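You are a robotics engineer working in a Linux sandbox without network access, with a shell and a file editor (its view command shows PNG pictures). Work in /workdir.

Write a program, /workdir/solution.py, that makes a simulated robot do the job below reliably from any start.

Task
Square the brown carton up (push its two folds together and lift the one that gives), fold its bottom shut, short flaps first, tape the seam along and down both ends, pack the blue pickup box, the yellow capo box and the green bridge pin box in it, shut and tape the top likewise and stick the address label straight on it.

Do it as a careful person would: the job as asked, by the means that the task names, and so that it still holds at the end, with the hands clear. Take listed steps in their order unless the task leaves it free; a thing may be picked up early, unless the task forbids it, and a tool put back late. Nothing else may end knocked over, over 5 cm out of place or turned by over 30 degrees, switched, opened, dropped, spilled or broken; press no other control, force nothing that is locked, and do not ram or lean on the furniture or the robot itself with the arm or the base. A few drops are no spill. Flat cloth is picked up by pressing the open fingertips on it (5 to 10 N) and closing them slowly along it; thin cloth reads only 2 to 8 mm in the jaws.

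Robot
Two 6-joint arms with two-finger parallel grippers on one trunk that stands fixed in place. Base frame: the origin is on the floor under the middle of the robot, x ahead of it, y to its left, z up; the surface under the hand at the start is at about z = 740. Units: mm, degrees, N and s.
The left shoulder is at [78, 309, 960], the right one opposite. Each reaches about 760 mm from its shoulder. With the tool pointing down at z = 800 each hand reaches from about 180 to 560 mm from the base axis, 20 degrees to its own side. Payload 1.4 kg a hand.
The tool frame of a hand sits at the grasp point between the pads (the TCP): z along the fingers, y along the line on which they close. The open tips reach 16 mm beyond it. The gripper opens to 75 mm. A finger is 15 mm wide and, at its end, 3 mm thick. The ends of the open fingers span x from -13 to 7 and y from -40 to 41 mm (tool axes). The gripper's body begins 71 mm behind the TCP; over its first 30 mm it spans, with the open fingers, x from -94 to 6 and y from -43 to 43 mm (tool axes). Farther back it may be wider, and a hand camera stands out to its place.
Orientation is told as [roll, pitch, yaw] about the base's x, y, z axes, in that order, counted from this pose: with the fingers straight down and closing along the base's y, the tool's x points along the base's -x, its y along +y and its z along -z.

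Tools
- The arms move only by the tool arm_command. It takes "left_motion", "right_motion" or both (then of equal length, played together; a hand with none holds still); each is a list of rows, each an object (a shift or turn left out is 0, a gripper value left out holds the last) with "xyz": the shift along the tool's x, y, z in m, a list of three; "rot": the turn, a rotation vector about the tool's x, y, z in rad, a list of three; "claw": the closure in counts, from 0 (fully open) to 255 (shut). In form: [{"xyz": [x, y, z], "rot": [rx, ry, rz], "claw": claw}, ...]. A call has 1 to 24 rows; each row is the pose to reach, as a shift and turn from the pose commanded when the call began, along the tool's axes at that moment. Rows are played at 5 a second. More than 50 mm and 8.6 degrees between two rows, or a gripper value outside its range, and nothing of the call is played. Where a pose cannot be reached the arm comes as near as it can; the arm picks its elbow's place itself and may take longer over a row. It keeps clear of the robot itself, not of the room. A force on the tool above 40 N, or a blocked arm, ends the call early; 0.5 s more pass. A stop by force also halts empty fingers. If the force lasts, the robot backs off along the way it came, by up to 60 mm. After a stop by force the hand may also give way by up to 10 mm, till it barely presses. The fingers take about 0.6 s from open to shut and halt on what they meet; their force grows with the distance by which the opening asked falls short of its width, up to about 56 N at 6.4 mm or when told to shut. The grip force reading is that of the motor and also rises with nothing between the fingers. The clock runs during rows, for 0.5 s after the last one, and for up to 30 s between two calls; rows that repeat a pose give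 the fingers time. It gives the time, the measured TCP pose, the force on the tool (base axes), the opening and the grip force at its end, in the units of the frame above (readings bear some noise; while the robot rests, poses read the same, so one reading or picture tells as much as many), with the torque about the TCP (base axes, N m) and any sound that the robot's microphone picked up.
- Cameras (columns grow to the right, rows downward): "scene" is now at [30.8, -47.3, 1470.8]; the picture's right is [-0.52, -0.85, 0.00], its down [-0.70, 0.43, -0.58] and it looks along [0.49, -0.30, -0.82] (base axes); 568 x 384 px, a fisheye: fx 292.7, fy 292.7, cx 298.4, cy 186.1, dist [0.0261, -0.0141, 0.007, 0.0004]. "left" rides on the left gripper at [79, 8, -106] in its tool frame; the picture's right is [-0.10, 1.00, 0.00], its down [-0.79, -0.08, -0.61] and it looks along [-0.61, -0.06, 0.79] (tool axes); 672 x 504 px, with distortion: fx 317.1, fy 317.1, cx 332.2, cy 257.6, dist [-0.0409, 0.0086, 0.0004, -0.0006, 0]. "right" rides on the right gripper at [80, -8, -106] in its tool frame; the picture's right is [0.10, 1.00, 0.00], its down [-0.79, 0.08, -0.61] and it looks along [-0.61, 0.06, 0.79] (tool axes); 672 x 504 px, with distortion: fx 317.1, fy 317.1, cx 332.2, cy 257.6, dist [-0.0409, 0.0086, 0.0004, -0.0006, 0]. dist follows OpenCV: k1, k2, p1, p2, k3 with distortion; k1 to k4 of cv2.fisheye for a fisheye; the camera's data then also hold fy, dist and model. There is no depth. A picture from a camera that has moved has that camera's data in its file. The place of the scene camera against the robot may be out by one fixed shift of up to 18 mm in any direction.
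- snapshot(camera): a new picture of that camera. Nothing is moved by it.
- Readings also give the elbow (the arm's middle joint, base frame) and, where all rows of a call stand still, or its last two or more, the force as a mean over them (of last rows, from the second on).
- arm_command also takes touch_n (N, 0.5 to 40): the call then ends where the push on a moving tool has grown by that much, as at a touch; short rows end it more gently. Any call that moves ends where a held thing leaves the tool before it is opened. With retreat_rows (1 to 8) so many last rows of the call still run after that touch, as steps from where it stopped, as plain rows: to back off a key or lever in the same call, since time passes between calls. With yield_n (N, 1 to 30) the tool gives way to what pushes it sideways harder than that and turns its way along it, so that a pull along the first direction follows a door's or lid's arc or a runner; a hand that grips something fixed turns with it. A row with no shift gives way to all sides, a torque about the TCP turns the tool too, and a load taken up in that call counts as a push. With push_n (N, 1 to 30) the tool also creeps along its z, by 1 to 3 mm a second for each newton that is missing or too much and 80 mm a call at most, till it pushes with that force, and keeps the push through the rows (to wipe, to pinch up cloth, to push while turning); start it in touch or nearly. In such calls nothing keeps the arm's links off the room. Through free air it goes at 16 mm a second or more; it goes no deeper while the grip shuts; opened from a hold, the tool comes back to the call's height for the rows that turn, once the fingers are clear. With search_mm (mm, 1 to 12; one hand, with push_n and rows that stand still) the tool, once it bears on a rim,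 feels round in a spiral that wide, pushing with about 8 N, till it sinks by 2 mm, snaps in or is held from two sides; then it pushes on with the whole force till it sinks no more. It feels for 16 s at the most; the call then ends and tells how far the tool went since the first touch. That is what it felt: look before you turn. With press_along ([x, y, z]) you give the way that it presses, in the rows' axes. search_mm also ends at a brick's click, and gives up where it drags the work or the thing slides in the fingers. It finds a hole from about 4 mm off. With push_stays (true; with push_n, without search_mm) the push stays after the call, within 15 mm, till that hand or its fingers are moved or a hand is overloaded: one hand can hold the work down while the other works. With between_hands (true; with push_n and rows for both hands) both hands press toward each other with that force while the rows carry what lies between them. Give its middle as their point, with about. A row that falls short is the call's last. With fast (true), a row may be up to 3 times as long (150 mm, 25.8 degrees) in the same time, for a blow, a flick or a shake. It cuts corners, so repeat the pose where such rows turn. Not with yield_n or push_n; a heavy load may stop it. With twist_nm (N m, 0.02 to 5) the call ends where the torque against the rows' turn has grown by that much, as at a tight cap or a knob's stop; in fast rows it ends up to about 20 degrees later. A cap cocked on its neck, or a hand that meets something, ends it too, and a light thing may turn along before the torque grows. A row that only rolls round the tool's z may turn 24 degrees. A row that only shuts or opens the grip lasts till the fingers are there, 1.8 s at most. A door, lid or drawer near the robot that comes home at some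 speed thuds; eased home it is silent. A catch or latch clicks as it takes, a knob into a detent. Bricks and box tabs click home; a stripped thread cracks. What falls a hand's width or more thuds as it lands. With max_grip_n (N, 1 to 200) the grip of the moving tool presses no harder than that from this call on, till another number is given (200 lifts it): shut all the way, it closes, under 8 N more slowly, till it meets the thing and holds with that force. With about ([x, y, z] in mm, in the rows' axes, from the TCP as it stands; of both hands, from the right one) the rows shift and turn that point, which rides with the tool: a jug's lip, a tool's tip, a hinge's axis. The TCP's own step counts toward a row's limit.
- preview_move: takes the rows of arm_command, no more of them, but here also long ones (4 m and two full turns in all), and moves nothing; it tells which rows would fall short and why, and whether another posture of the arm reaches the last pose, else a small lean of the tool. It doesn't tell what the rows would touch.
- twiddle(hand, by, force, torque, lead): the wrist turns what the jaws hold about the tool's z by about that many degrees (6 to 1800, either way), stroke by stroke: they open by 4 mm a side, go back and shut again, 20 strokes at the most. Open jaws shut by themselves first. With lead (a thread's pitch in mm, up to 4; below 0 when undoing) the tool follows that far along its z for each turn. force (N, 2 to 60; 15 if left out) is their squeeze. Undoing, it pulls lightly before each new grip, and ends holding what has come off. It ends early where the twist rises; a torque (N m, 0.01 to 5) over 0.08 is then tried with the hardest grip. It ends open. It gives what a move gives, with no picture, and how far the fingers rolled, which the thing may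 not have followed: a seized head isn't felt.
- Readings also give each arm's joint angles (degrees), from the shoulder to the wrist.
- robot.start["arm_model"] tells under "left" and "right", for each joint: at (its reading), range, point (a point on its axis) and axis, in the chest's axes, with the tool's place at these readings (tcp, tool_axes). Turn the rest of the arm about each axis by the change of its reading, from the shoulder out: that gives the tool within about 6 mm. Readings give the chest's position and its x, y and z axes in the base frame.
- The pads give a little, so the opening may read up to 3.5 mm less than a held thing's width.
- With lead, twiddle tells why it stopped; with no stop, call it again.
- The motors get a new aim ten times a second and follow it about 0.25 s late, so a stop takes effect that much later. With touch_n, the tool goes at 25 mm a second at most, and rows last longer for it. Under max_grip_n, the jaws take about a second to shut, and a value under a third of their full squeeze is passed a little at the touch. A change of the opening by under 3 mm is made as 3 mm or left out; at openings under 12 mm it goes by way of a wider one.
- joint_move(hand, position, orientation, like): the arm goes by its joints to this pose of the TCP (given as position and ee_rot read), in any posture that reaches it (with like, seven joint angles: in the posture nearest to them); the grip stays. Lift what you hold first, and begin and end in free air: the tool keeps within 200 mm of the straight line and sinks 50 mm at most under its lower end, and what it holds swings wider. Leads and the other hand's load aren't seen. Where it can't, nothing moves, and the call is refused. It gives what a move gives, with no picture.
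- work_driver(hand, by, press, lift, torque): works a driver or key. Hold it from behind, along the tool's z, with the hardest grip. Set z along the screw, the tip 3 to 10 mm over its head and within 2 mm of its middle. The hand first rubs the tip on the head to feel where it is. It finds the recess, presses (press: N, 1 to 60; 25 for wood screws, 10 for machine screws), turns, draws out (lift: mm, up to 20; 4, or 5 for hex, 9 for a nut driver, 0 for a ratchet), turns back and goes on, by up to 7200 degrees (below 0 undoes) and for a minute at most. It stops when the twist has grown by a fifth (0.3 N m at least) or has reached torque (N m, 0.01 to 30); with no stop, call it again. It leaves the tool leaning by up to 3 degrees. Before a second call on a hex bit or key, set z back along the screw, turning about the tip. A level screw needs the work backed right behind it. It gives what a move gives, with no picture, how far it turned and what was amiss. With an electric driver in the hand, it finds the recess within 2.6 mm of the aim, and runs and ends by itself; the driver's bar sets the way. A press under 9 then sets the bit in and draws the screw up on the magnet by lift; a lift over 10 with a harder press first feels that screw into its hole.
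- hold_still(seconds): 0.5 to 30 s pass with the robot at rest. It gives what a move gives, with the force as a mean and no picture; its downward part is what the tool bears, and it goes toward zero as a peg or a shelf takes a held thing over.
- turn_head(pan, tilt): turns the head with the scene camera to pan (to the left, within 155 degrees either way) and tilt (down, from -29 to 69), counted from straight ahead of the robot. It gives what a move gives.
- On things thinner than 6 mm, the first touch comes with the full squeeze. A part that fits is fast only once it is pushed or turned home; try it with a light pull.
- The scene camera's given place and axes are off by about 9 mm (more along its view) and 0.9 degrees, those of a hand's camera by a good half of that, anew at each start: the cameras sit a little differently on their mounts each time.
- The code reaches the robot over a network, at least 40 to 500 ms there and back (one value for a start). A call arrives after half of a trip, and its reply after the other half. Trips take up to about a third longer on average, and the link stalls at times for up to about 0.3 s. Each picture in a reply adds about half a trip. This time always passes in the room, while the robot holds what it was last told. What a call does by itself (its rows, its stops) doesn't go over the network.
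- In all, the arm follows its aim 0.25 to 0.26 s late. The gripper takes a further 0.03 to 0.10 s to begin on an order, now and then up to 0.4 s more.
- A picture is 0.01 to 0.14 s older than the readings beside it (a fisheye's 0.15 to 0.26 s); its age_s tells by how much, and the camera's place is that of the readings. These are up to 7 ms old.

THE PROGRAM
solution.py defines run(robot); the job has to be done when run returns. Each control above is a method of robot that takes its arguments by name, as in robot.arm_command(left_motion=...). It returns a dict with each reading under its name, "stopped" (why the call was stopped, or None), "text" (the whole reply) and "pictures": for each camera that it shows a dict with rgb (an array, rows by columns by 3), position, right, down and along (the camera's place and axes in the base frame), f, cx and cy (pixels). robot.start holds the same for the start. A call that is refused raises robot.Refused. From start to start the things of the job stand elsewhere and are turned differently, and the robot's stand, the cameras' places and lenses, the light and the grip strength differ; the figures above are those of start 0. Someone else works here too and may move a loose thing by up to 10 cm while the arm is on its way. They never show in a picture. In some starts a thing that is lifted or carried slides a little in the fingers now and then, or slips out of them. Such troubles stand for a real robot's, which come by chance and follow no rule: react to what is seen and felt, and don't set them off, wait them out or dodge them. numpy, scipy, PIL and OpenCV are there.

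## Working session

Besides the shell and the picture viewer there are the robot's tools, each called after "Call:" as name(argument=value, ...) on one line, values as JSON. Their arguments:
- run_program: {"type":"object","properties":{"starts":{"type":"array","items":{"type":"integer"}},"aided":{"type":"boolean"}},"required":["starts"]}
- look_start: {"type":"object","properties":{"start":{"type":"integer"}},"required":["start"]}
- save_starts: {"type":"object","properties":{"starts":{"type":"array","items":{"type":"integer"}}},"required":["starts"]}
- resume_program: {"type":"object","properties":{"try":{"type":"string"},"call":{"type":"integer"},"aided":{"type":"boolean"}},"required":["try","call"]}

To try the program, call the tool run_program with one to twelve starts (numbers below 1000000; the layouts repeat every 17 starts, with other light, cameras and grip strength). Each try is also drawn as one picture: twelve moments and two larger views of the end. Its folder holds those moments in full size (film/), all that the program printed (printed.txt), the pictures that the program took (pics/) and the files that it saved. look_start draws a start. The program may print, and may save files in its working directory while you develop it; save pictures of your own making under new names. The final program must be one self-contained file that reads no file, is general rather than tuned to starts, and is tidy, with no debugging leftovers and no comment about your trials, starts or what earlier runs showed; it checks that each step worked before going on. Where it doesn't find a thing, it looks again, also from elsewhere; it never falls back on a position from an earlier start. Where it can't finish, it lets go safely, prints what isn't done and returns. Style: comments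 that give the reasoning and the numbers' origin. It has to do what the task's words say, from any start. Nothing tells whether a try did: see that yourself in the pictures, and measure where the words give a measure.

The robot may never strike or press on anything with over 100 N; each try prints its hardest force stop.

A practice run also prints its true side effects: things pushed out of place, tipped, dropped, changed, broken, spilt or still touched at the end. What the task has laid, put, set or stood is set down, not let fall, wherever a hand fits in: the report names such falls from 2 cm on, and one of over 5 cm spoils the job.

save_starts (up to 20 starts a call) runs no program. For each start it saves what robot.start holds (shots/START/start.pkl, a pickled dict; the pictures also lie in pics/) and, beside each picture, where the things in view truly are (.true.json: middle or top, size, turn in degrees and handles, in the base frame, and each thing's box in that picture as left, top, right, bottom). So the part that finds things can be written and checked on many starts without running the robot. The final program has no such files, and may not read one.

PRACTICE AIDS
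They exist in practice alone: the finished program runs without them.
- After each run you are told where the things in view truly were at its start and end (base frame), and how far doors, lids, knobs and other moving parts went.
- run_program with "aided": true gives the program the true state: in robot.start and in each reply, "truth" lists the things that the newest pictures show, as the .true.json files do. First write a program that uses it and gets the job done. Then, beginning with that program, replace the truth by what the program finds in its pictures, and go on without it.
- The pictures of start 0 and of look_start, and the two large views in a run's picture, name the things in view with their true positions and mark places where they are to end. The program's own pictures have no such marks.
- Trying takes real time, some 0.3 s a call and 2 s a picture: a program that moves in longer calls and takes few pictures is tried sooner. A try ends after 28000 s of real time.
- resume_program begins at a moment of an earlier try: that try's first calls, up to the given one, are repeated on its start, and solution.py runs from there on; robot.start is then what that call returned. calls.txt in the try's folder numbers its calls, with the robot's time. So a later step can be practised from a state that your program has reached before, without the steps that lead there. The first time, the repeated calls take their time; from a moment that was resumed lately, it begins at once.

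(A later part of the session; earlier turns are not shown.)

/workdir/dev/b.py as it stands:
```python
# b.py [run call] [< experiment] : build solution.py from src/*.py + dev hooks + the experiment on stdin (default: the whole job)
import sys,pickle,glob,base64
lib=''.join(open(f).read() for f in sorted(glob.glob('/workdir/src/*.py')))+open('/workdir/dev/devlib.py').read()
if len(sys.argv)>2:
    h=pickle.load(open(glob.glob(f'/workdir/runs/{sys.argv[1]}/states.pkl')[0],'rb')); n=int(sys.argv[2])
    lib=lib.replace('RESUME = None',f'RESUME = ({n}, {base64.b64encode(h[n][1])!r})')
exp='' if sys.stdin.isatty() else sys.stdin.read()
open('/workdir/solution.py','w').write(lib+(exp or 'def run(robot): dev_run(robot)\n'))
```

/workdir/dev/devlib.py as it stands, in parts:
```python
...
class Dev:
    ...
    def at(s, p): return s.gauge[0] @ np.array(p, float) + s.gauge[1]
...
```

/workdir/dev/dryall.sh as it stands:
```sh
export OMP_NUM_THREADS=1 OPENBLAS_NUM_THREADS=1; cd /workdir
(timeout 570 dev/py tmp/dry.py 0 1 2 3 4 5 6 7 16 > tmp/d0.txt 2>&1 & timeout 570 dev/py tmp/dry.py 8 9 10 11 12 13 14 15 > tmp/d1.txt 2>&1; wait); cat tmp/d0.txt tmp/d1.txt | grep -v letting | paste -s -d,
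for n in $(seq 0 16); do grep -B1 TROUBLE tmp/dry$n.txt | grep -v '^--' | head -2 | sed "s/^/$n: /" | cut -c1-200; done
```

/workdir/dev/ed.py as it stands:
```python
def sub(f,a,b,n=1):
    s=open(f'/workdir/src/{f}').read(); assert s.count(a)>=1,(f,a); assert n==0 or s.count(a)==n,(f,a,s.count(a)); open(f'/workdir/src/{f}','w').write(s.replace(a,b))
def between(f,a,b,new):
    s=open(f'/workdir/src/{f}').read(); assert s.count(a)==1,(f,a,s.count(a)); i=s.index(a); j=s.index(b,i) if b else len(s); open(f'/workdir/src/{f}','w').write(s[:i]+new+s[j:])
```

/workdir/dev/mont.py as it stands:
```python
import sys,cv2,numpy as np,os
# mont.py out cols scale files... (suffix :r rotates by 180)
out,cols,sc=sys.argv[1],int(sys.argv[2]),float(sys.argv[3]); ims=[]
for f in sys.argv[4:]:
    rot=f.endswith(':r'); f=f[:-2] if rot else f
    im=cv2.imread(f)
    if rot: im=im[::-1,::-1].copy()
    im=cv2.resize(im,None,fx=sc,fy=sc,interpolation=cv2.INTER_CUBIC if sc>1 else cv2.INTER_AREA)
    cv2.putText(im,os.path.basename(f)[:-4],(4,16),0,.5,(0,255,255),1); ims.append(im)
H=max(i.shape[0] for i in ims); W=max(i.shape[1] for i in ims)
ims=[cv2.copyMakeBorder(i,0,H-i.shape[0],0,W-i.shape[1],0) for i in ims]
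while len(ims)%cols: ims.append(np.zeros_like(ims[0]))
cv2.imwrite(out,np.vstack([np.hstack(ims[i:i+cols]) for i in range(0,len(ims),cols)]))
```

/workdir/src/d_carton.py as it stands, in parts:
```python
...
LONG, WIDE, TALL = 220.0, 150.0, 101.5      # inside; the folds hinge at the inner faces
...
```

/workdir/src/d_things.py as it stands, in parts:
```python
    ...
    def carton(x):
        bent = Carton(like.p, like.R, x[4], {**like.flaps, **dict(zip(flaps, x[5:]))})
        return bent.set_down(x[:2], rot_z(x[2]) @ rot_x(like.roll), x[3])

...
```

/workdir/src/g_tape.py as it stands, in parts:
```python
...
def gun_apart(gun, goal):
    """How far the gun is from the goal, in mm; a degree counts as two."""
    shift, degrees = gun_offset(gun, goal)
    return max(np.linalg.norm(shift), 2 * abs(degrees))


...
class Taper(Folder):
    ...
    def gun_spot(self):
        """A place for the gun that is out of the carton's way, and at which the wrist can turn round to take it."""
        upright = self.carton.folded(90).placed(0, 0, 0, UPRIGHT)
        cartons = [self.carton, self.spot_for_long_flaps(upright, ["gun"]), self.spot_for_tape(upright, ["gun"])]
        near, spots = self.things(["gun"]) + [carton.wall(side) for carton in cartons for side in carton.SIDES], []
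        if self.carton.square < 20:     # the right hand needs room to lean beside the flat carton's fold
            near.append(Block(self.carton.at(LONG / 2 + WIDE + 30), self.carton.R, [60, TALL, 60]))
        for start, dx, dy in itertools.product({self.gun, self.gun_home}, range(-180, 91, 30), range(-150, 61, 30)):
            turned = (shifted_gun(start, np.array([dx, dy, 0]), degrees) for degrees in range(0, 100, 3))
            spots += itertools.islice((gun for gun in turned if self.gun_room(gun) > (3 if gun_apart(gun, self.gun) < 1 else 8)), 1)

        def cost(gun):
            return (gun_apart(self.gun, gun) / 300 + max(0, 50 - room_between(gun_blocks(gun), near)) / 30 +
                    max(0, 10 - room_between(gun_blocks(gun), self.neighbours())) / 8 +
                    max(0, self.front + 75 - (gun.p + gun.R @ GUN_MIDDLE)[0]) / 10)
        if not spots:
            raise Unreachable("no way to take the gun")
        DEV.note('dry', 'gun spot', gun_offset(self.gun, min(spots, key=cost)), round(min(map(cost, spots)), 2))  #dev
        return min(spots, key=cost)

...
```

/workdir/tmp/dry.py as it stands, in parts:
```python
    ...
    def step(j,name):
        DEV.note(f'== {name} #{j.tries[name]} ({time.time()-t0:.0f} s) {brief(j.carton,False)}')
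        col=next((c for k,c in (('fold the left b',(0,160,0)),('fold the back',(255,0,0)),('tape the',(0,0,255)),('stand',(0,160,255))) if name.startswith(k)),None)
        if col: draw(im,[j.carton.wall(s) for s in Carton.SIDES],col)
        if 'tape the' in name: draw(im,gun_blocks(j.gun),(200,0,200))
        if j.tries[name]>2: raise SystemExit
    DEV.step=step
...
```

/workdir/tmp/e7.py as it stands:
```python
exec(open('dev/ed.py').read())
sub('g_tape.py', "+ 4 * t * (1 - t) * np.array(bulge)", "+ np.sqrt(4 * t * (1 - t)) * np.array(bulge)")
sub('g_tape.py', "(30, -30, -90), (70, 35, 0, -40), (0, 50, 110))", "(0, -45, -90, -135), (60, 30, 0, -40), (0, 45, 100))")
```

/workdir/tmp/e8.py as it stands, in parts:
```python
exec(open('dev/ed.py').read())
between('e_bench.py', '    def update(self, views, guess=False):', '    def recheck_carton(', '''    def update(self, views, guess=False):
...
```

```bash
cd /workdir; for n in 7 10 11; do echo "## $n"; grep -v "^route\|^dry spot\|^  " tmp/dry$n.txt | tail -14 | cut -c1-200; done; cat src/h_pack.py | sed -n 1,215p
```

```text
## 7
down [0. 0. 0.]
== pack the green bridge pin box #1 (32 s) [441 -220 792] y-82 r90 sq89 
choose pack the green bridge pin box NONE
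grasps [(np.float64(2.24), 'right', (-50, -16, 0)), (np.float64(2.38), 'right', (-40, -16, 0))]
choose reach behind the green bridge pin box -0.2 [0, 10, 100, 0, 48, 90] station 0/3 room 12 q[31 81 40 16 106 -78] gap -5 to 5 [694 49 810] by [7 20 -27 0]
== pack the green bridge pin box #2 (33 s) [441 -220 792] y-82 r90 sq89 
choose pack the green bridge pin box NONE
grasps [(0.32, 'left', (0, -8, 0)), (np.float64(0.33), 'left', (20, 0, 0))]
choose move the green bridge pin box 1.0 [] 
dry left (0, -8, 0) [408.   30.  766.9]
above [ 0. -0.  0.]
down [ 0. -0.  0.]
== pack the green bridge pin box #3 (34 s) [441 -220 792] y-82 r90 sq89 
END stuck 2534
## 10
down [-0. -0.  0.]
== pack the green bridge pin box #1 (29 s) [441 -220 792] y-82 r90 sq89 
choose pack the green bridge pin box NONE
grasps [(np.float64(2.56), 'left', (30, 16, 154)), (np.float64(2.7), 'left', (-50, -16, -26))]
choose reach behind the green bridge pin box -0.6 [0, 5, 100, 0, 48, 90] station 0/3 room 19 q[28 79 45 13 95 -80] gap -7 to 5 [696 25 813] by [7 26 -45 0]
== pack the green bridge pin box #2 (30 s) [441 -220 792] y-82 r90 sq89 
choose pack the green bridge pin box NONE
grasps [(0.42, 'left', (-10, 8, 180)), (0.52, 'left', (-20, 8, 180))]
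choose move the green bridge pin box 1.0 [] 
dry left (-10, 8, 180) [395.2 -10.  768.3]
above [-0.  0.  0.]
down [0. 0. 0.]
== pack the green bridge pin box #3 (32 s) [441 -220 792] y-82 r90 sq89 
END stuck 2284
## 11
dry gun spot (array([-180.,  -30.,   -0.]), np.float64(0.0)) 1.35
== move the gun for the bottom #1 (1 s) [388 -236 748] y-86 r0 sq2 
choose move the gun 0.99 [np.False_, -260, 0, -24, 0] 
dry gun spot (array([  0., -30.,   0.]), np.float64(6.0)) 0.96
== move the gun for the bottom #2 (3 s) [388 -236 748] y-86 r0 sq2 
choose move the gun 1.0 [np.False_, -205, 0, -24, 0] 
dry gun spot (array([-60.,   0.,   0.]), np.float64(0.0)) 0.76
== move the gun for the bottom #3 (5 s) [388 -236 748] y-86 r0 sq2 
END stuck 144


# ------------------------------------------------------ packing and labelling

# Each box's place: how far behind the seam it is set down, and how high above the table. The hand gets
# into the carton only near its middle, and the short flaps need 6 cm at each end to be bent over. So
# the blue box is then shoved to the near wall, and the green one goes on the yellow one.
BERTHS = {"blue pickup box": (4, 7), "yellow capo box": (16, 7), "green bridge pin box": (16, 35)}


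def taking(box, pitch, roll, flip, along=0):
    """The pose at which a hand holds a box across its width, by its upper 13 mm, so far toward the camera's side."""
    return tip_at(box.at(-along * cosd(flip), z=box.half[2] - 13), box.R @ rot_z(flip) @ rpy(roll, pitch, 0))


def span(box, flip):
    """The opening at which the jaws meet a box; turned against it, they do so with the edges of their 15 mm."""
    return (2 * box.half[1] + 15 * abs(sind(flip))) / abs(cosd(flip))


def over(pose):
    """The place from which a hand comes down to a box: above it, and a little back along its fingers."""
    return pose.shifted(55 * unit(Z - pose.R[:, 2]))


def box_balls(box, tool):
    """Balls round a box, in the frame of the tool that holds it."""
    inner = np.array(list(itertools.product((-1, 0, 1), (-1, 1), (-1, 1)))) * (box.half - 8)
    return np.column_stack([(box.p + inner @ box.R.T - tool.p) @ tool.R, np.full(len(inner), 10)])


def shows_inside(views, carton, name):
    """Whether a box's colour shows on a patch of the carton's floor as large as half of its smallest side."""
    cells = np.stack(np.mgrid[-105:106:5, -25:-24, -70:71:5], -1).reshape(-1, 3) @ carton.R.T + carton.middle
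    area = max(25 * (view.sees(cells, carton.blocks()) * view.paint(name.split()[0], view.pixels(cells))).sum() for view in views)
    DEV.note('inside', name, round(area))  #dev
    return area > np.prod(BOXES[name][1:]) / 2


class Packer(Taper):
    """The steps with the boxes and the label."""

    def taking_ease(self, arm, box, how, around):
        take = taking(box, *how)
        return ease(self.shape(arm, span(box, how[2]) + 14), [(take, around), (over(take), around)], -1)

    def recheck_box(self, name, views):
        box = find_box(views, name, self.carton.blocks() + self.things([name]), self.boxes[name])
        if not box or np.linalg.norm(box.p - self.boxes[name].p) > 20 or abs(box.half - self.boxes[name].half).any():
            raise Trouble(f"the {name} is not where it was")
        self.boxes[name] = box
        DEV.watched(self, name)  #dev

    def pick(self, arm, name, how):
        width = span(self.boxes[name], how[2])
        self.approach(lambda: {arm: over(taking(self.boxes[name], *how))}, {arm: width + 14}, functools.partial(self.recheck_box, name))
        box = self.boxes[name]
        take = taking(box, *how)
        self.body.move({arm: take}, speed=60)
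        self.seize(arm, name, 2 * box.half[1] - 6, width + 4, max_grip_n=30)
        del self.boxes[name]
        arm.load, self.carried = box_balls(box, take), (name, box, take)
        self.body.move({arm: over(take)}, speed=80)

    def put(self, arm, pose, up):
        """Sets down the box in a hand that is at pose + up, and goes back there."""
        body, (name, box, take) = self.body, self.carried
        body.move({arm: pose.shifted(up * 14 / up[2])}, speed=70)
        DEV.note('above', arm.pose.p - arm.goal.p)  #dev
        if arm.pose.apart(arm.goal)[0] > 14:
            body.move({arm: pose.shifted(up)}, speed=70)
            raise Trouble(f"something is in the way of the {name}")
        body.settle(arm, within=2)
        body.move({arm: pose.shifted(-2 * Z)}, speed=25)
        DEV.note('down', arm.pose.p - arm.goal.p)  #dev
        turned, arm.load = pose.R @ take.R.T, None
        self.boxes[name] = Block(pose.p + turned @ (box.p - take.p), rot_z(yaw_of(turned @ box.R)), 2 * box.half)
        body.grip({arm: max(2 * box.half[1], arm.width + 3) + 7}, max_grip_n=200)
        body.move({arm: pose.shifted(up)}, speed=80)

    def draw_box_nearer(self, name):
        shift = self.draw_nearer(name, lambda: self.boxes[name], functools.partial(self.recheck_box, name))
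        self.boxes[name].p += shift

    def relay(self, name, zone=()):
        """Moves a box to where the right hand can take it from straight above; or else just out of a zone."""
        box, around = self.boxes[name], self.around(without=[name])
        others = Obstacles([*self.things([name]), *self.carton.blocks(), *zone])

        def spots():
            grid = itertools.product(range(int(max(self.front + 55, 240)), 520, 20), range(-130, int(self.border) - 55, 20), range(0, 180, 30))
            for x, y, yaw in sorted(grid, key=lambda place: np.hypot(place[0] - 330, place[1])):
                spot = Block([x, y, box.p[2]], rot_z(yaw), 2 * box.half)
                if others.gaps(spot.skin())[1:].min() > 18:
                    handy = max(self.taking_ease(self.right, spot, (8, 0, flip, 12), around) for flip in (0, 180))
                    if handy > 0.6 or zone:
                        yield np.hypot(x - 330, y) / 300 + (1 - handy) / 4, spot

        grasps, options = [], []
        # A hand that is rolled by more than 16 degrees misses the upper edge of the flattest box.
        for arm, pitch, roll, flip, twist in itertools.product(self.body.arms, range(-60, 61, 10), (0, 8, -8, 16, -16), (0, 180), (0, 14, -14, 26, -26)):
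            found = self.taking_ease(arm, box, (pitch, roll, flip + twist), around) if span(box, twist) < OPEN - 10 else -1
            if found > -0.5:
                grasps.append((1 - found + abs(pitch) / 100 + abs(roll) / 25 + abs(twist) / 35, arm, (pitch, roll, flip + twist)))
        DEV.note('grasps', [(round(g[0], 2), g[1].name, g[2]) for g in sorted(grasps, key=lambda g: g[0])[:2]])  #dev
        if min((grasp[0] for grasp in grasps), default=np.inf) > 1.3:      # none is both square to the box and well in reach
            with contextlib.suppress(Unreachable):
                return self.draw_box_nearer(name)
        places = list(itertools.islice(spots(), 40))
        for cost, arm, how in sorted(grasps, key=lambda grasp: grasp[0])[:30]:
            shape = self.shape(arm, span(box, how[2]) + 7)
            for (far, spot), turned in itertools.product(places, (0, 180)):
                put = taking(spot, how[0], 0, how[2] + turned)
                options.append((cost + far, shape, [(put.shifted(up * Z), around) for up in (0, 55)], (arm, how, put)))
        arm, how, put = best_of(options, "move the " + name)
        DEV.note('dry', arm.name, how, put.p)  #dev
        self.pick(arm, name, how)
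        self.travel({arm: put.shifted(55 * Z)})
        self.put(arm, put, 55 * Z)

    def contents(self):
        """The boxes in the carton."""
        carton = self.carton
        return {name: Block(carton.middle + carton.R @ box.p, carton.R @ box.R, 2 * box.half) for name, box in self.packed.items()}

    def behind_seam(self, box):
        """How far the middle of a box, and its farthest corner, lie behind the seam."""
        depths = (box.skin() - self.carton.middle) @ np.cross(self.carton.way, Z)
        return depths.mean(), depths.max()

    def over_carton(self):
        """The right hand's pose for looking into the carton, with the camera toward its right end."""
        return tip_at(self.carton.middle + 150 * Z, leaning(np.cross(self.carton.way, Z), 3, -self.carton.way))

    def look_inside(self, name, near):
        """Finds a box in the carton, and counts it as packed if it is there."""
        self.travel({self.right: self.over_carton()}, {self.right: 0}, exact=False)
        views = self.glance(self.right)
        self.recheck_carton(views, False)
        carton, others = self.carton, [box for other, box in self.contents().items() if other != name]
        box = find_box(views, name, carton.blocks() + others, near, near.p[2] - near.half[2])
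        self.packed.pop(name, None)
        if not box or (abs((box.p - carton.middle) @ carton.R) > [LONG / 2, TALL / 2, WIDE / 2]).any():
            box = near if shows_inside(views, carton, name) else None
        if box:
            self.packed[name] = Block((box.p - carton.middle) @ carton.R, carton.R.T @ box.R, 2 * box.half)
            self.boxes.pop(name, None)
        DEV.watched(self, name)  #dev

    def pack(self, name, choosy):
        """Sets a box down in the carton, lengthwise and midway between its ends; or first fetches it.

        The hand is nearly as long and as wide as the carton. Leaning a little toward the robot, it keeps
        its wrist off the far flap.
        """
        arm, box, (lane, floor) = self.right, self.boxes.get(name), BERTHS[name]
        if not box or (abs((box.p - self.carton.middle) @ self.carton.R) < [LONG / 2, TALL, WIDE / 2]).all():
            # It has slipped from the hand, maybe into the carton.
            self.look_inside(name, box or Block(self.carton.middle - 30 * Z, axes(Z, self.carton.way), BOXES[name]))
            if name not in self.packed:
                raise Trouble(f"the {name} is not to be seen")
            return

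        def berth(how, lean, sense, lane):
            """The hand's pose with the box in place, and the way up from there."""
            way, far, tilt = self.carton.way, np.cross(self.carton.way, Z), turn(-lean * self.carton.way)
            edge = self.carton.middle + (lane - box.half[1]) * far + (floor - FACE) * Z
            tilted = Block(edge + tilt @ (box.half[1] * far + box.half[2] * Z), tilt @ axes(Z, sense * way), 2 * box.half)
            return taking(tilted, *how), (TALL + FLAP + 25 - floor) * Z + (1.4 * lean - lane) * far

        shape, around, options = self.shape(arm, 2 * box.half[1] + 7), self.around(without=[name]), []
        inside = Obstacles([*self.carton.blocks(), *self.contents().values()])
        for pitch, flip, along in itertools.product((8, 0), (0, 180), (0, 3, -3)):
            how = (pitch, 0, flip, 2 * pitch - 4 + along)
            found = self.taking_ease(arm, box, how, around)
            for lean, sense, aside in itertools.product((3, 7, 11), (1, -1), (0, 4)) if found > (0.2 if choosy else -0.5) else ():
                put, up = berth(how, lean, sense, lane + aside)
                options.append((lean / 100 + abs(along) / 50 + aside / 50 + (1 - found) / 2, shape,
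                                [(put.shifted(t * up), inside) for t in (0, 1, 0.3, 0.6)], (how, lean, sense, lane + aside)))
        try:
            way = best_of(options, "pack the " + name, -0.25 if choosy else -1.2)
        except Unreachable:
            return self.relay(name)
        self.pick(arm, name, way[0])
        self.approach(lambda: {arm: Pose.shifted(*berth(*way))}, None)
        self.put(arm, *berth(*way))
        self.look_inside(name, self.boxes[name])

    def shove(self, name):
        """Pushes a box in the carton against its near wall, and 4 mm on, for the arm's give."""
        body, arm, way = self.body, self.right, self.carton.way
        self.look_inside(name, self.contents()[name])
        if name not in self.packed:
            return
        box, far = self.contents()[name], np.cross(way, Z)
        middle, back = self.behind_seam(box)
        behind, end = min(back + 17, 52), 2 * box.half[1] - WIDE / 2 + 4

        def tips(w, up):
            lean = np.interp(w, (-10, 47), (3, 15))     # so the hand's body keeps to the middle
            return tip_at(self.carton.middle + w * far + 4 * way + (box.p[2] + box.half[2] + up - self.carton.middle[2]) * Z, leaning(far, lean, -way))

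        body.move({arm: [Pose(tips(0.45 * behind, 110).p, tips(0.45 * behind, 0).R), tips(behind, 15), tips(behind, -12)]}, speed=60)
        body.move({arm: [tips((behind + end) / 2, -12).pushing(-0.4 * far), tips(end, -12).pushing(-0.7 * far)]}, speed=40)
        body.settle(arm, within=3)
        body.move({arm: [tips(end + 8, 10), tips(0, 160)]}, speed=80)
        self.look_inside(name, Block(box.p + (box.half[1] - WIDE / 2 + 2 - middle) * far, box.R, 2 * box.half))

    # ---------------------------------------------------------------- the label

    def dab(self, s, up, force, lean, heading, spin):
        """The right hand's pose with its shut fingertips on the seam."""
        way = self.carton.way
        spot = self.carton.middle + s * way + (FACE + up) * Z
        return touching(spot, -Z, leaning(rot_z(heading) @ way, lean, -way) @ rot_z(spin)).pushing(-force * Z, spot)
```

```bash
cd /workdir; sed -i 's/if j.tries\[name\]>2/if j.tries[name]>4/' tmp/dry.py; export OMP_NUM_THREADS=1 OPENBLAS_NUM_THREADS=1; (dev/py tmp/dry.py 11 & dev/py tmp/dry.py 7 10; wait); grep "gun\b" tmp/dry11.txt | cut -c1-150 | uniq | head -30; python3 dev/mont.py tmp/m.jpg 2 1.4 tmp/plan11.png tmp/plan7.png
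```

```text
7 None 59 4171
11 None 69 4029
no way to move the blue pickup box; letting go and looking again
no way to move the blue pickup box; letting go and looking again
10 None 54 3845
dry gun spot (array([-180.,  -30.,   -0.]), np.float64(0.0)) 1.35
== move the gun for the bottom #1 (1 s) [388 -236 748] y-86 r0 sq2 
choose move the gun 0.99 [np.False_, -260, 0, -24, 0] 
dry gun spot (array([  0., -30.,   0.]), np.float64(6.0)) 0.96
== move the gun for the bottom #2 (3 s) [388 -236 748] y-86 r0 sq2 
choose move the gun 1.0 [np.False_, -205, 0, -24, 0] 
dry gun spot (array([-60.,   0.,   0.]), np.float64(0.0)) 0.76
== move the gun for the bottom #3 (5 s) [388 -236 748] y-86 r0 sq2 
choose move the gun 1.0 [np.False_, -230, 180, 0, 0] 
dry gun spot (array([0., 0., 0.]), np.float64(0.0)) 0.56
dry gun spot (array([0., 0., 0.]), np.float64(0.0)) 0.0
== put the gun back #1 (67 s) [417 -224 793] y-59 r90 sq89 
choose move the gun 1.0 [np.False_, -185, 0, -24, 0] 
```

View /workdir/tmp/m.jpg

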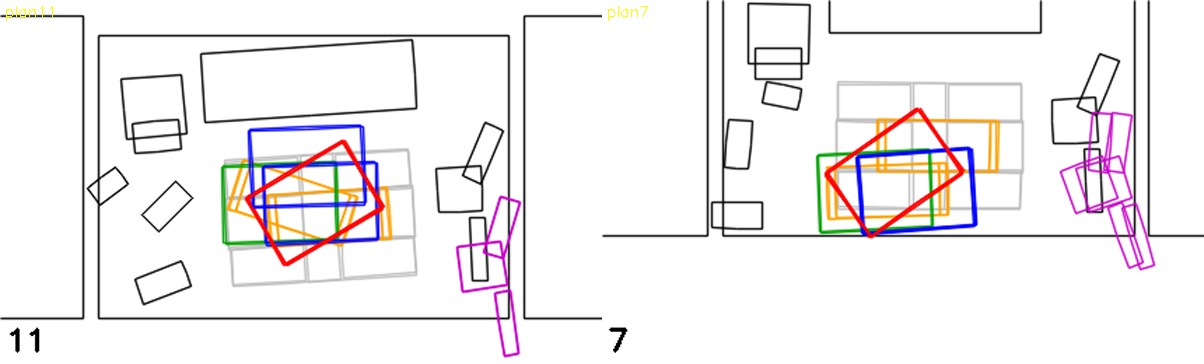

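```bash
cd /workdir; for n in $(seq 0 16); do echo -n "$n: "; grep -B1 "== move the gun\|== put the gun" tmp/dry$n.txt | grep "dry gun spot" | sed 's/dry gun spot (array(//; s/), np.float64(/ /; s/  */ /g' | cut -c1-40 | tr '\n' ';'; grep -m1 "choose .*squar\|choose .*pinch\|choose .*fold" tmp/dry$n.txt | cut -c1-110; done; grep -n "def square_up" -A62 src/f_carton.py
```

```text
0: [-59.9, -0.1, -0. ] 29.97416520971214)) ;choose push the left fold -0.2 [0, 28] station 2/4 room 42 q[43 34 127 -4 80 72] gap -5 to 19 [286 -41 819] by
1: [ 0.2, -60.2, -0. ] 5.780613035695438)) ;[-150., 0., 0.] 0.0)) 0.98;choose push the left fold 0.92 [0, 43] 
2: [-150.1, -119.9, -0. ] 14.98619155019446;[-37.5, -30. , 0. ] 14.986191550194462));[ 0., 30., 0.] 3.0)) 0.1;choose push the left fold 0.88 [0, 43] 
3: [-90., -30., -0.] 0.0)) 0.32;choose push the left fold 0.88 [0, 43] 
4: [-59.2, 59.5, -0. ] 53.98441981753052)) ;[60., 0., 0.] 3.0)) 1.69;[-60., 0., 0.] -3.0)) 1.81;choose push the left fold 0.04 [0, 28] station 1/4 room 48 q[21 33 127 -5 71 41] gap -3 to 4 [344 153 755] by 
5: [-119.7, -0.4, -0. ] 20.939867741282256);[-29.9, -0.1, 0. ] 13.610914031833488)) ;choose push the left fold 0.32 [0, 33] 
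6: [-89.9, -30.1, -0. ] 11.975284625179114);choose push the left fold 0.6 [0, 43] 
7: [-120., -60., -0.] 15.0)) 0.89;[-29.8, -15.2, 0. ] 14.964170255981855));[-0., 30., 0.] 3.0)) 0.1;choose push the left fold 0.96 [0, 43] 
8: [-149.4, 27.2, -0. ] -0.1845742186453378;choose push the left fold 0.64 [0, 33] 
9: [30., -0., -0.] 15.0)) 0.1;choose push the left fold 0.85 [0, 43] 
10: [ 0.1, -0.1, -0. ] 14.93608305241807)) 0;choose push the left fold -0.48 [0, 38] station 2/4 room 12 q[25 79 39 28 67 33] gap -6 to 19 [578 -64 819] by
11: [-180., -30., -0.] 0.0)) 1.35;[ 0., -30., 0.] 6.0)) 0.96;[-60., 0., 0.] 0.0)) 0.76;choose push the left fold 0.89 [0, 43] 
12: [-150.1, -60. , -0. ] 2.9850334544822488;[-90., -30., 0.] 0.0)) 0.41;choose push the left fold 0.58 [0, 38] 
13: [60., 30., -0.] 26.960366316273223)) 0.9;[-30., -0., 0.] -3.0)) 0.2;choose push the left fold 0.81 [0, 38] 
14: [ 0.1, 29.8, -0. ] 11.834617473675848)) ;choose push the left fold 0.86 [0, 43] 
15: [ -0., -30., -0.] 5.9802356957751215)) 0;choose push the left fold 0.72 [0, 38] 
16: [-90., -90., -0.] 9.0)) 0.42;choose push the left fold 0.64 [0, 33] 
41:    def square_up(self, higher):
42-        """Pushes the folds together, lifts the right one, and bends it far over: a crease gives back 50 degrees.
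43-
44-        The flat carton lies 2 degrees off dead centre, which leaves the push a lever of 3 mm. Half a millimetre
45-        of that is lost for each one by which a finger misses the hinge in the middle of a fold's thickness.
46-        So both hands lean, and poke the hinges with one corner of a fingertip, while the fingers' heel on the
47-        table sets its height. As the right fold opens, its layers make a notch in which that corner stays.
48-        """
49-        body, left, right = self.body, self.left, self.right
50-        level = rot_z(yaw_of(self.carton.R))
51-        u, flat = level[:, 0], self.carton.square < 4.5
52-        start, deeper = (2, 0) if flat else (min(self.carton.square, 80), 7)    # once open, it yields to any push
53-
54-        def at(angle):
55-            """The carton on its way up; it is pushed to the right to make room for the left hand."""
56-            return Carton(np.r_[self.carton.p[:2], TABLE + CARD] + np.interp(angle, (88, 92), (0, 85)) * u, level, angle)
57-
58-        def jaws(roll, R):
59-            """The opening of the right jaws that brings the upper fingertip to the height of the hinge."""
60-            return flat * ((CARD + WIDE * sind(2) + higher) / (sind(roll) * R[2, 2]) - 6)
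61-
62-        def hold(angle, force, y, roll, R):
63-            out, up = (np.interp(angle, (70, 88), span) for span in ((0, 4), (0, 25)))
64-            spot = at(angle).at(-LONG / 2 - out, y, up)
65-            down = np.interp(angle, (55, 70), (7, 0)) * (force > 0)     # planted on the table, it stands firm
66-            return poking(spot, u, R @ rpy(-np.interp(angle, (88, 92), (roll, 57)), 0, 0)).pushing(force * u - down * Z, spot)
67-
68-        def lead(angle, force, y, roll, R):
69-            spot = at(angle).at(LONG / 2 + WIDE * cosd(angle) + deeper, y, WIDE * sind(angle) - deeper)
70-            along = unit(at(angle).at(-LONG / 2, y) - spot) - np.interp(angle, (100, 150), (0, 1)) * Z
71-            down = np.interp(angle, (2, 4, 20, 50), (2.5, 0, 0, 2)) * (force > 0)
72-            tilt = rpy(np.interp(angle, (20, 60), (roll if flat else 18, 3)), 0, 0)
73-            spot = spot - force * u     # between them, the links give a millimetre for each newton
74-            return poking(spot, -u, R @ tilt, jaws(roll, R)).pushing(force * unit(along) - down * Z, spot)
75-
76-        def ways(y):
77-            """The ease of the worse hand, and each hand's way to push, so far from the middle of the folds."""
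78-            found = {}
79-            for arm, pose, stages in ((left, hold, ((46, 20, 88), (92, 6, 92))), (right, lead, ((46, 8, 46), (88, 5, 88), (92, 5, 92), (135, 8, 135)))):
80-                shape, options = self.shape(arm, 9 * (arm is right)), []
81-                # Yawed outward and pitched forward, a fingertip leads with its near corner, which is the lower one.
82-                for roll, pitch, yaw in itertools.product((28, 33, 38, 43), (0, 8, 16, 24), (8, 18, 28, 38)):
83-                    way = (y, roll, level @ rot_z(90 - arm.side * yaw) @ rot_y(-pitch))
84-                    stations = [(pose(start, 0, *way).shifted(8 * arm.side * u + 25 * Z), near[2]), (pose(start, 20, *way), near[2])]
85-                    stations += [(pose(angle, force, *way), near[state]) for angle, force, state in stages]
86-                    options.append((pitch / 100 + yaw / 150 + abs(roll - 40) / 50, shape, stations, way))
87-                found[arm] = easiest(options)
88-                DEV.chose(f'push the {arm.name} fold', found[arm][0], 0)  #dev
89-            return min(found[left][0], found[right][0]), {arm: way for arm, (_, way) in found.items()}
90-
91-        near, room, best = {a: self.around(at(a)) for a in (2, 46, 88, 92, 135)}, -np.inf, None
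92-        for y in (0, -25, 25, -42, 42):
93-            if room < 0.4:
94-                room, best = max((room, best), ways(y), key=lambda found: found[0])
95-        if room < -0.5:
96-            raise Unreachable("no way to push the folds")
97-
98-        def both(angle, force):
99-            return {left: hold(angle, force, *best[left]), right: lead(angle, force, *best[right])}
100-
101-        def beside(up):
102-            return {arm: pose.shifted((5 + deeper) * arm.side * u + up * Z) for arm, pose in both(start, 0).items()}
103-
```

```bash
cd /workdir; cat > tmp/e.py <<'EOF'
exec(open('dev/ed.py').read())
sub('g_tape.py','''self.carton.at(LONG / 2 + WIDE + 30), self.carton.R, [60, TALL, 60]))''','''self.carton.at(LONG / 2 + WIDE + 12), self.carton.R, [24, TALL, 60]))''')
sub('g_tape.py','''            return (gun_apart(self.gun, gun) / 300 + max(0, 50''','''            far = gun_apart(self.gun, gun)
            return (far / 300 + 0.3 * (far > 1) + max(0, 50''')
EOF
python3 tmp/e.py; bash dev/dryall.sh; for n in $(seq 0 16); do echo -n "$n: "; grep -B1 "== move the gun\|== put the gun" tmp/dry$n.txt | grep "dry gun spot" | sed 's/dry gun spot (array(//; s/), np.float64(/ /; s/  */ /g; s/\.[0-9]*//g' | cut -c1-40 | tr '\n' ';'; grep -m1 "choose push the right" tmp/dry$n.txt | cut -c1-110; done; python3 dev/mont.py tmp/m.jpg 4 0.9 $(for n in $(seq 0 16); do echo tmp/plan$n.png; done)
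```

```text
0 None 47 3954,1 None 45 3967,2 None 51 3998,3 None 43 4080,4 None 135 4034,5 None 71 4006,6 None 39 3714,7 None 50 4058,16 None 49 3900,8 None 51 4066,9 None 77 3960,10 None 55 3845,11 None 66 3999,12 None 59 3937,13 None 83 3970,14 None 45 3914,15 None 55 3853
10: choose move the blue pickup box NONE
10: 0 TROUBLE no way to move the blue pickup box
0: [-59, -0, -0 ] 29)) 0;choose push the right fold 0.77 [0, 28] 
1: [ 0, -60, -0] 6)) 0;choose push the right fold 0.74 [0, 28] 
2: [-120, -90, -0] 21)) 0;[-30, -22, 0 ] 6)) 0;choose push the right fold 0.74 [0, 28] 
3: [-90, -30, -0] 0)) 0;choose push the right fold 0.77 [0, 28] 
4: [-89, 59, -0 ] 53)) 1;choose push the right fold 0.74 [0, 28] 
5: [-119, -0, -0 ] 20)) 0;[-29, -0, 0 ] 13)) 0;choose push the right fold 0.77 [0, 28] 
6: [-30, -30, -0] 18)) 0;choose push the right fold 0.77 [0, 28] 
7: [-89, -30, -0 ] 20)) 0;choose push the right fold 0.68 [0, 28] 
8: [-29, -2, -0 ] 8)) 0;choose push the right fold 0.77 [0, 28] 
9: [ 1, -5, -0 ] 11)) 0;choose push the right fold 0.72 [0, 28] 
10: [ 0, -0, -0 ] 14)) 0;choose push the right fold 0.77 [0, 28] 
11: [-150, -30, -0] 0)) 0;[-75, -14, 0 ] -0)) 0;choose push the right fold 0.77 [0, 28] 
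12: [-150, -60, -0] 3)) 0;[-60, -30, 0] 3)) 0;choose push the right fold 0.77 [0, 28] 
13: [-120, -30, -0] 2)) 0;choose push the right fold 0.74 [0, 28] 
14: [ 0, 29, -0 ] 11)) 0;choose push the right fold 0.77 [0, 28] 
15: [ -0, -30, -0] 5)) 0;choose push the right fold 0.77 [0, 28] 
16: [-90, -90, -0] 9)) 0;choose push the right fold 0.77 [0, 28] 
```

View /workdir/tmp/m.jpg

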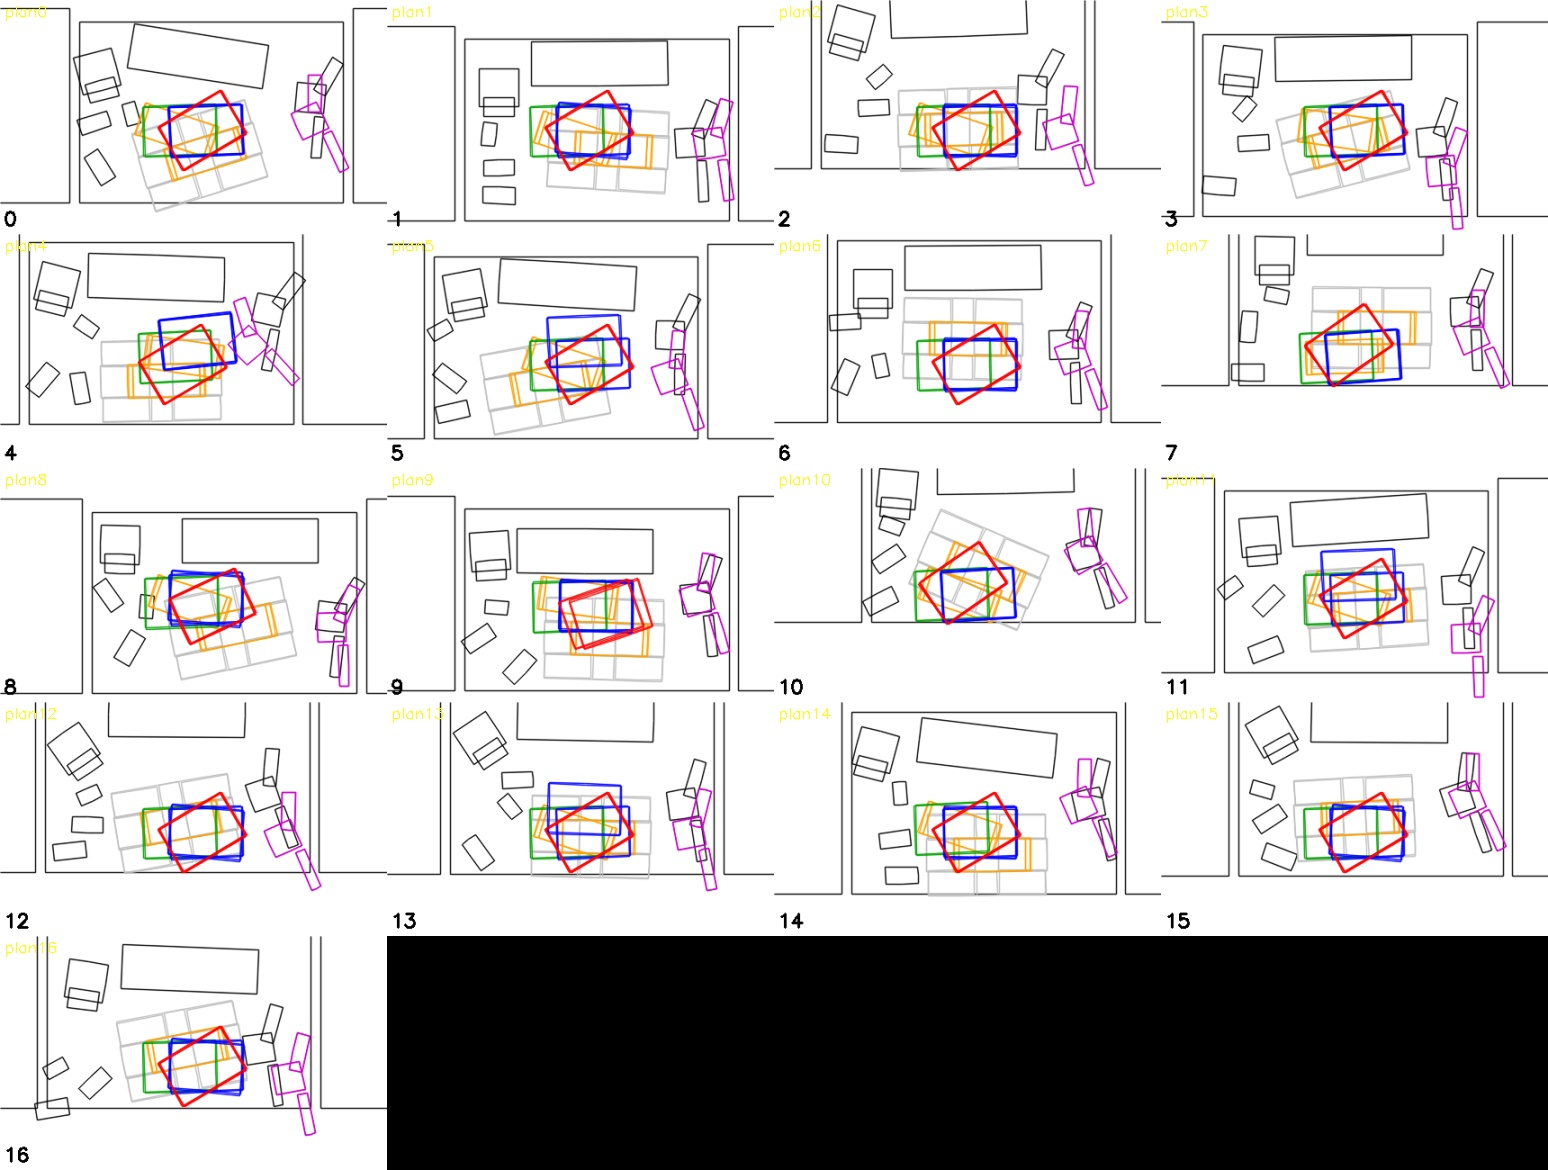

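```bash
cd /workdir; python3 dev/b.py < /dev/null
```

```text
(no output)
```

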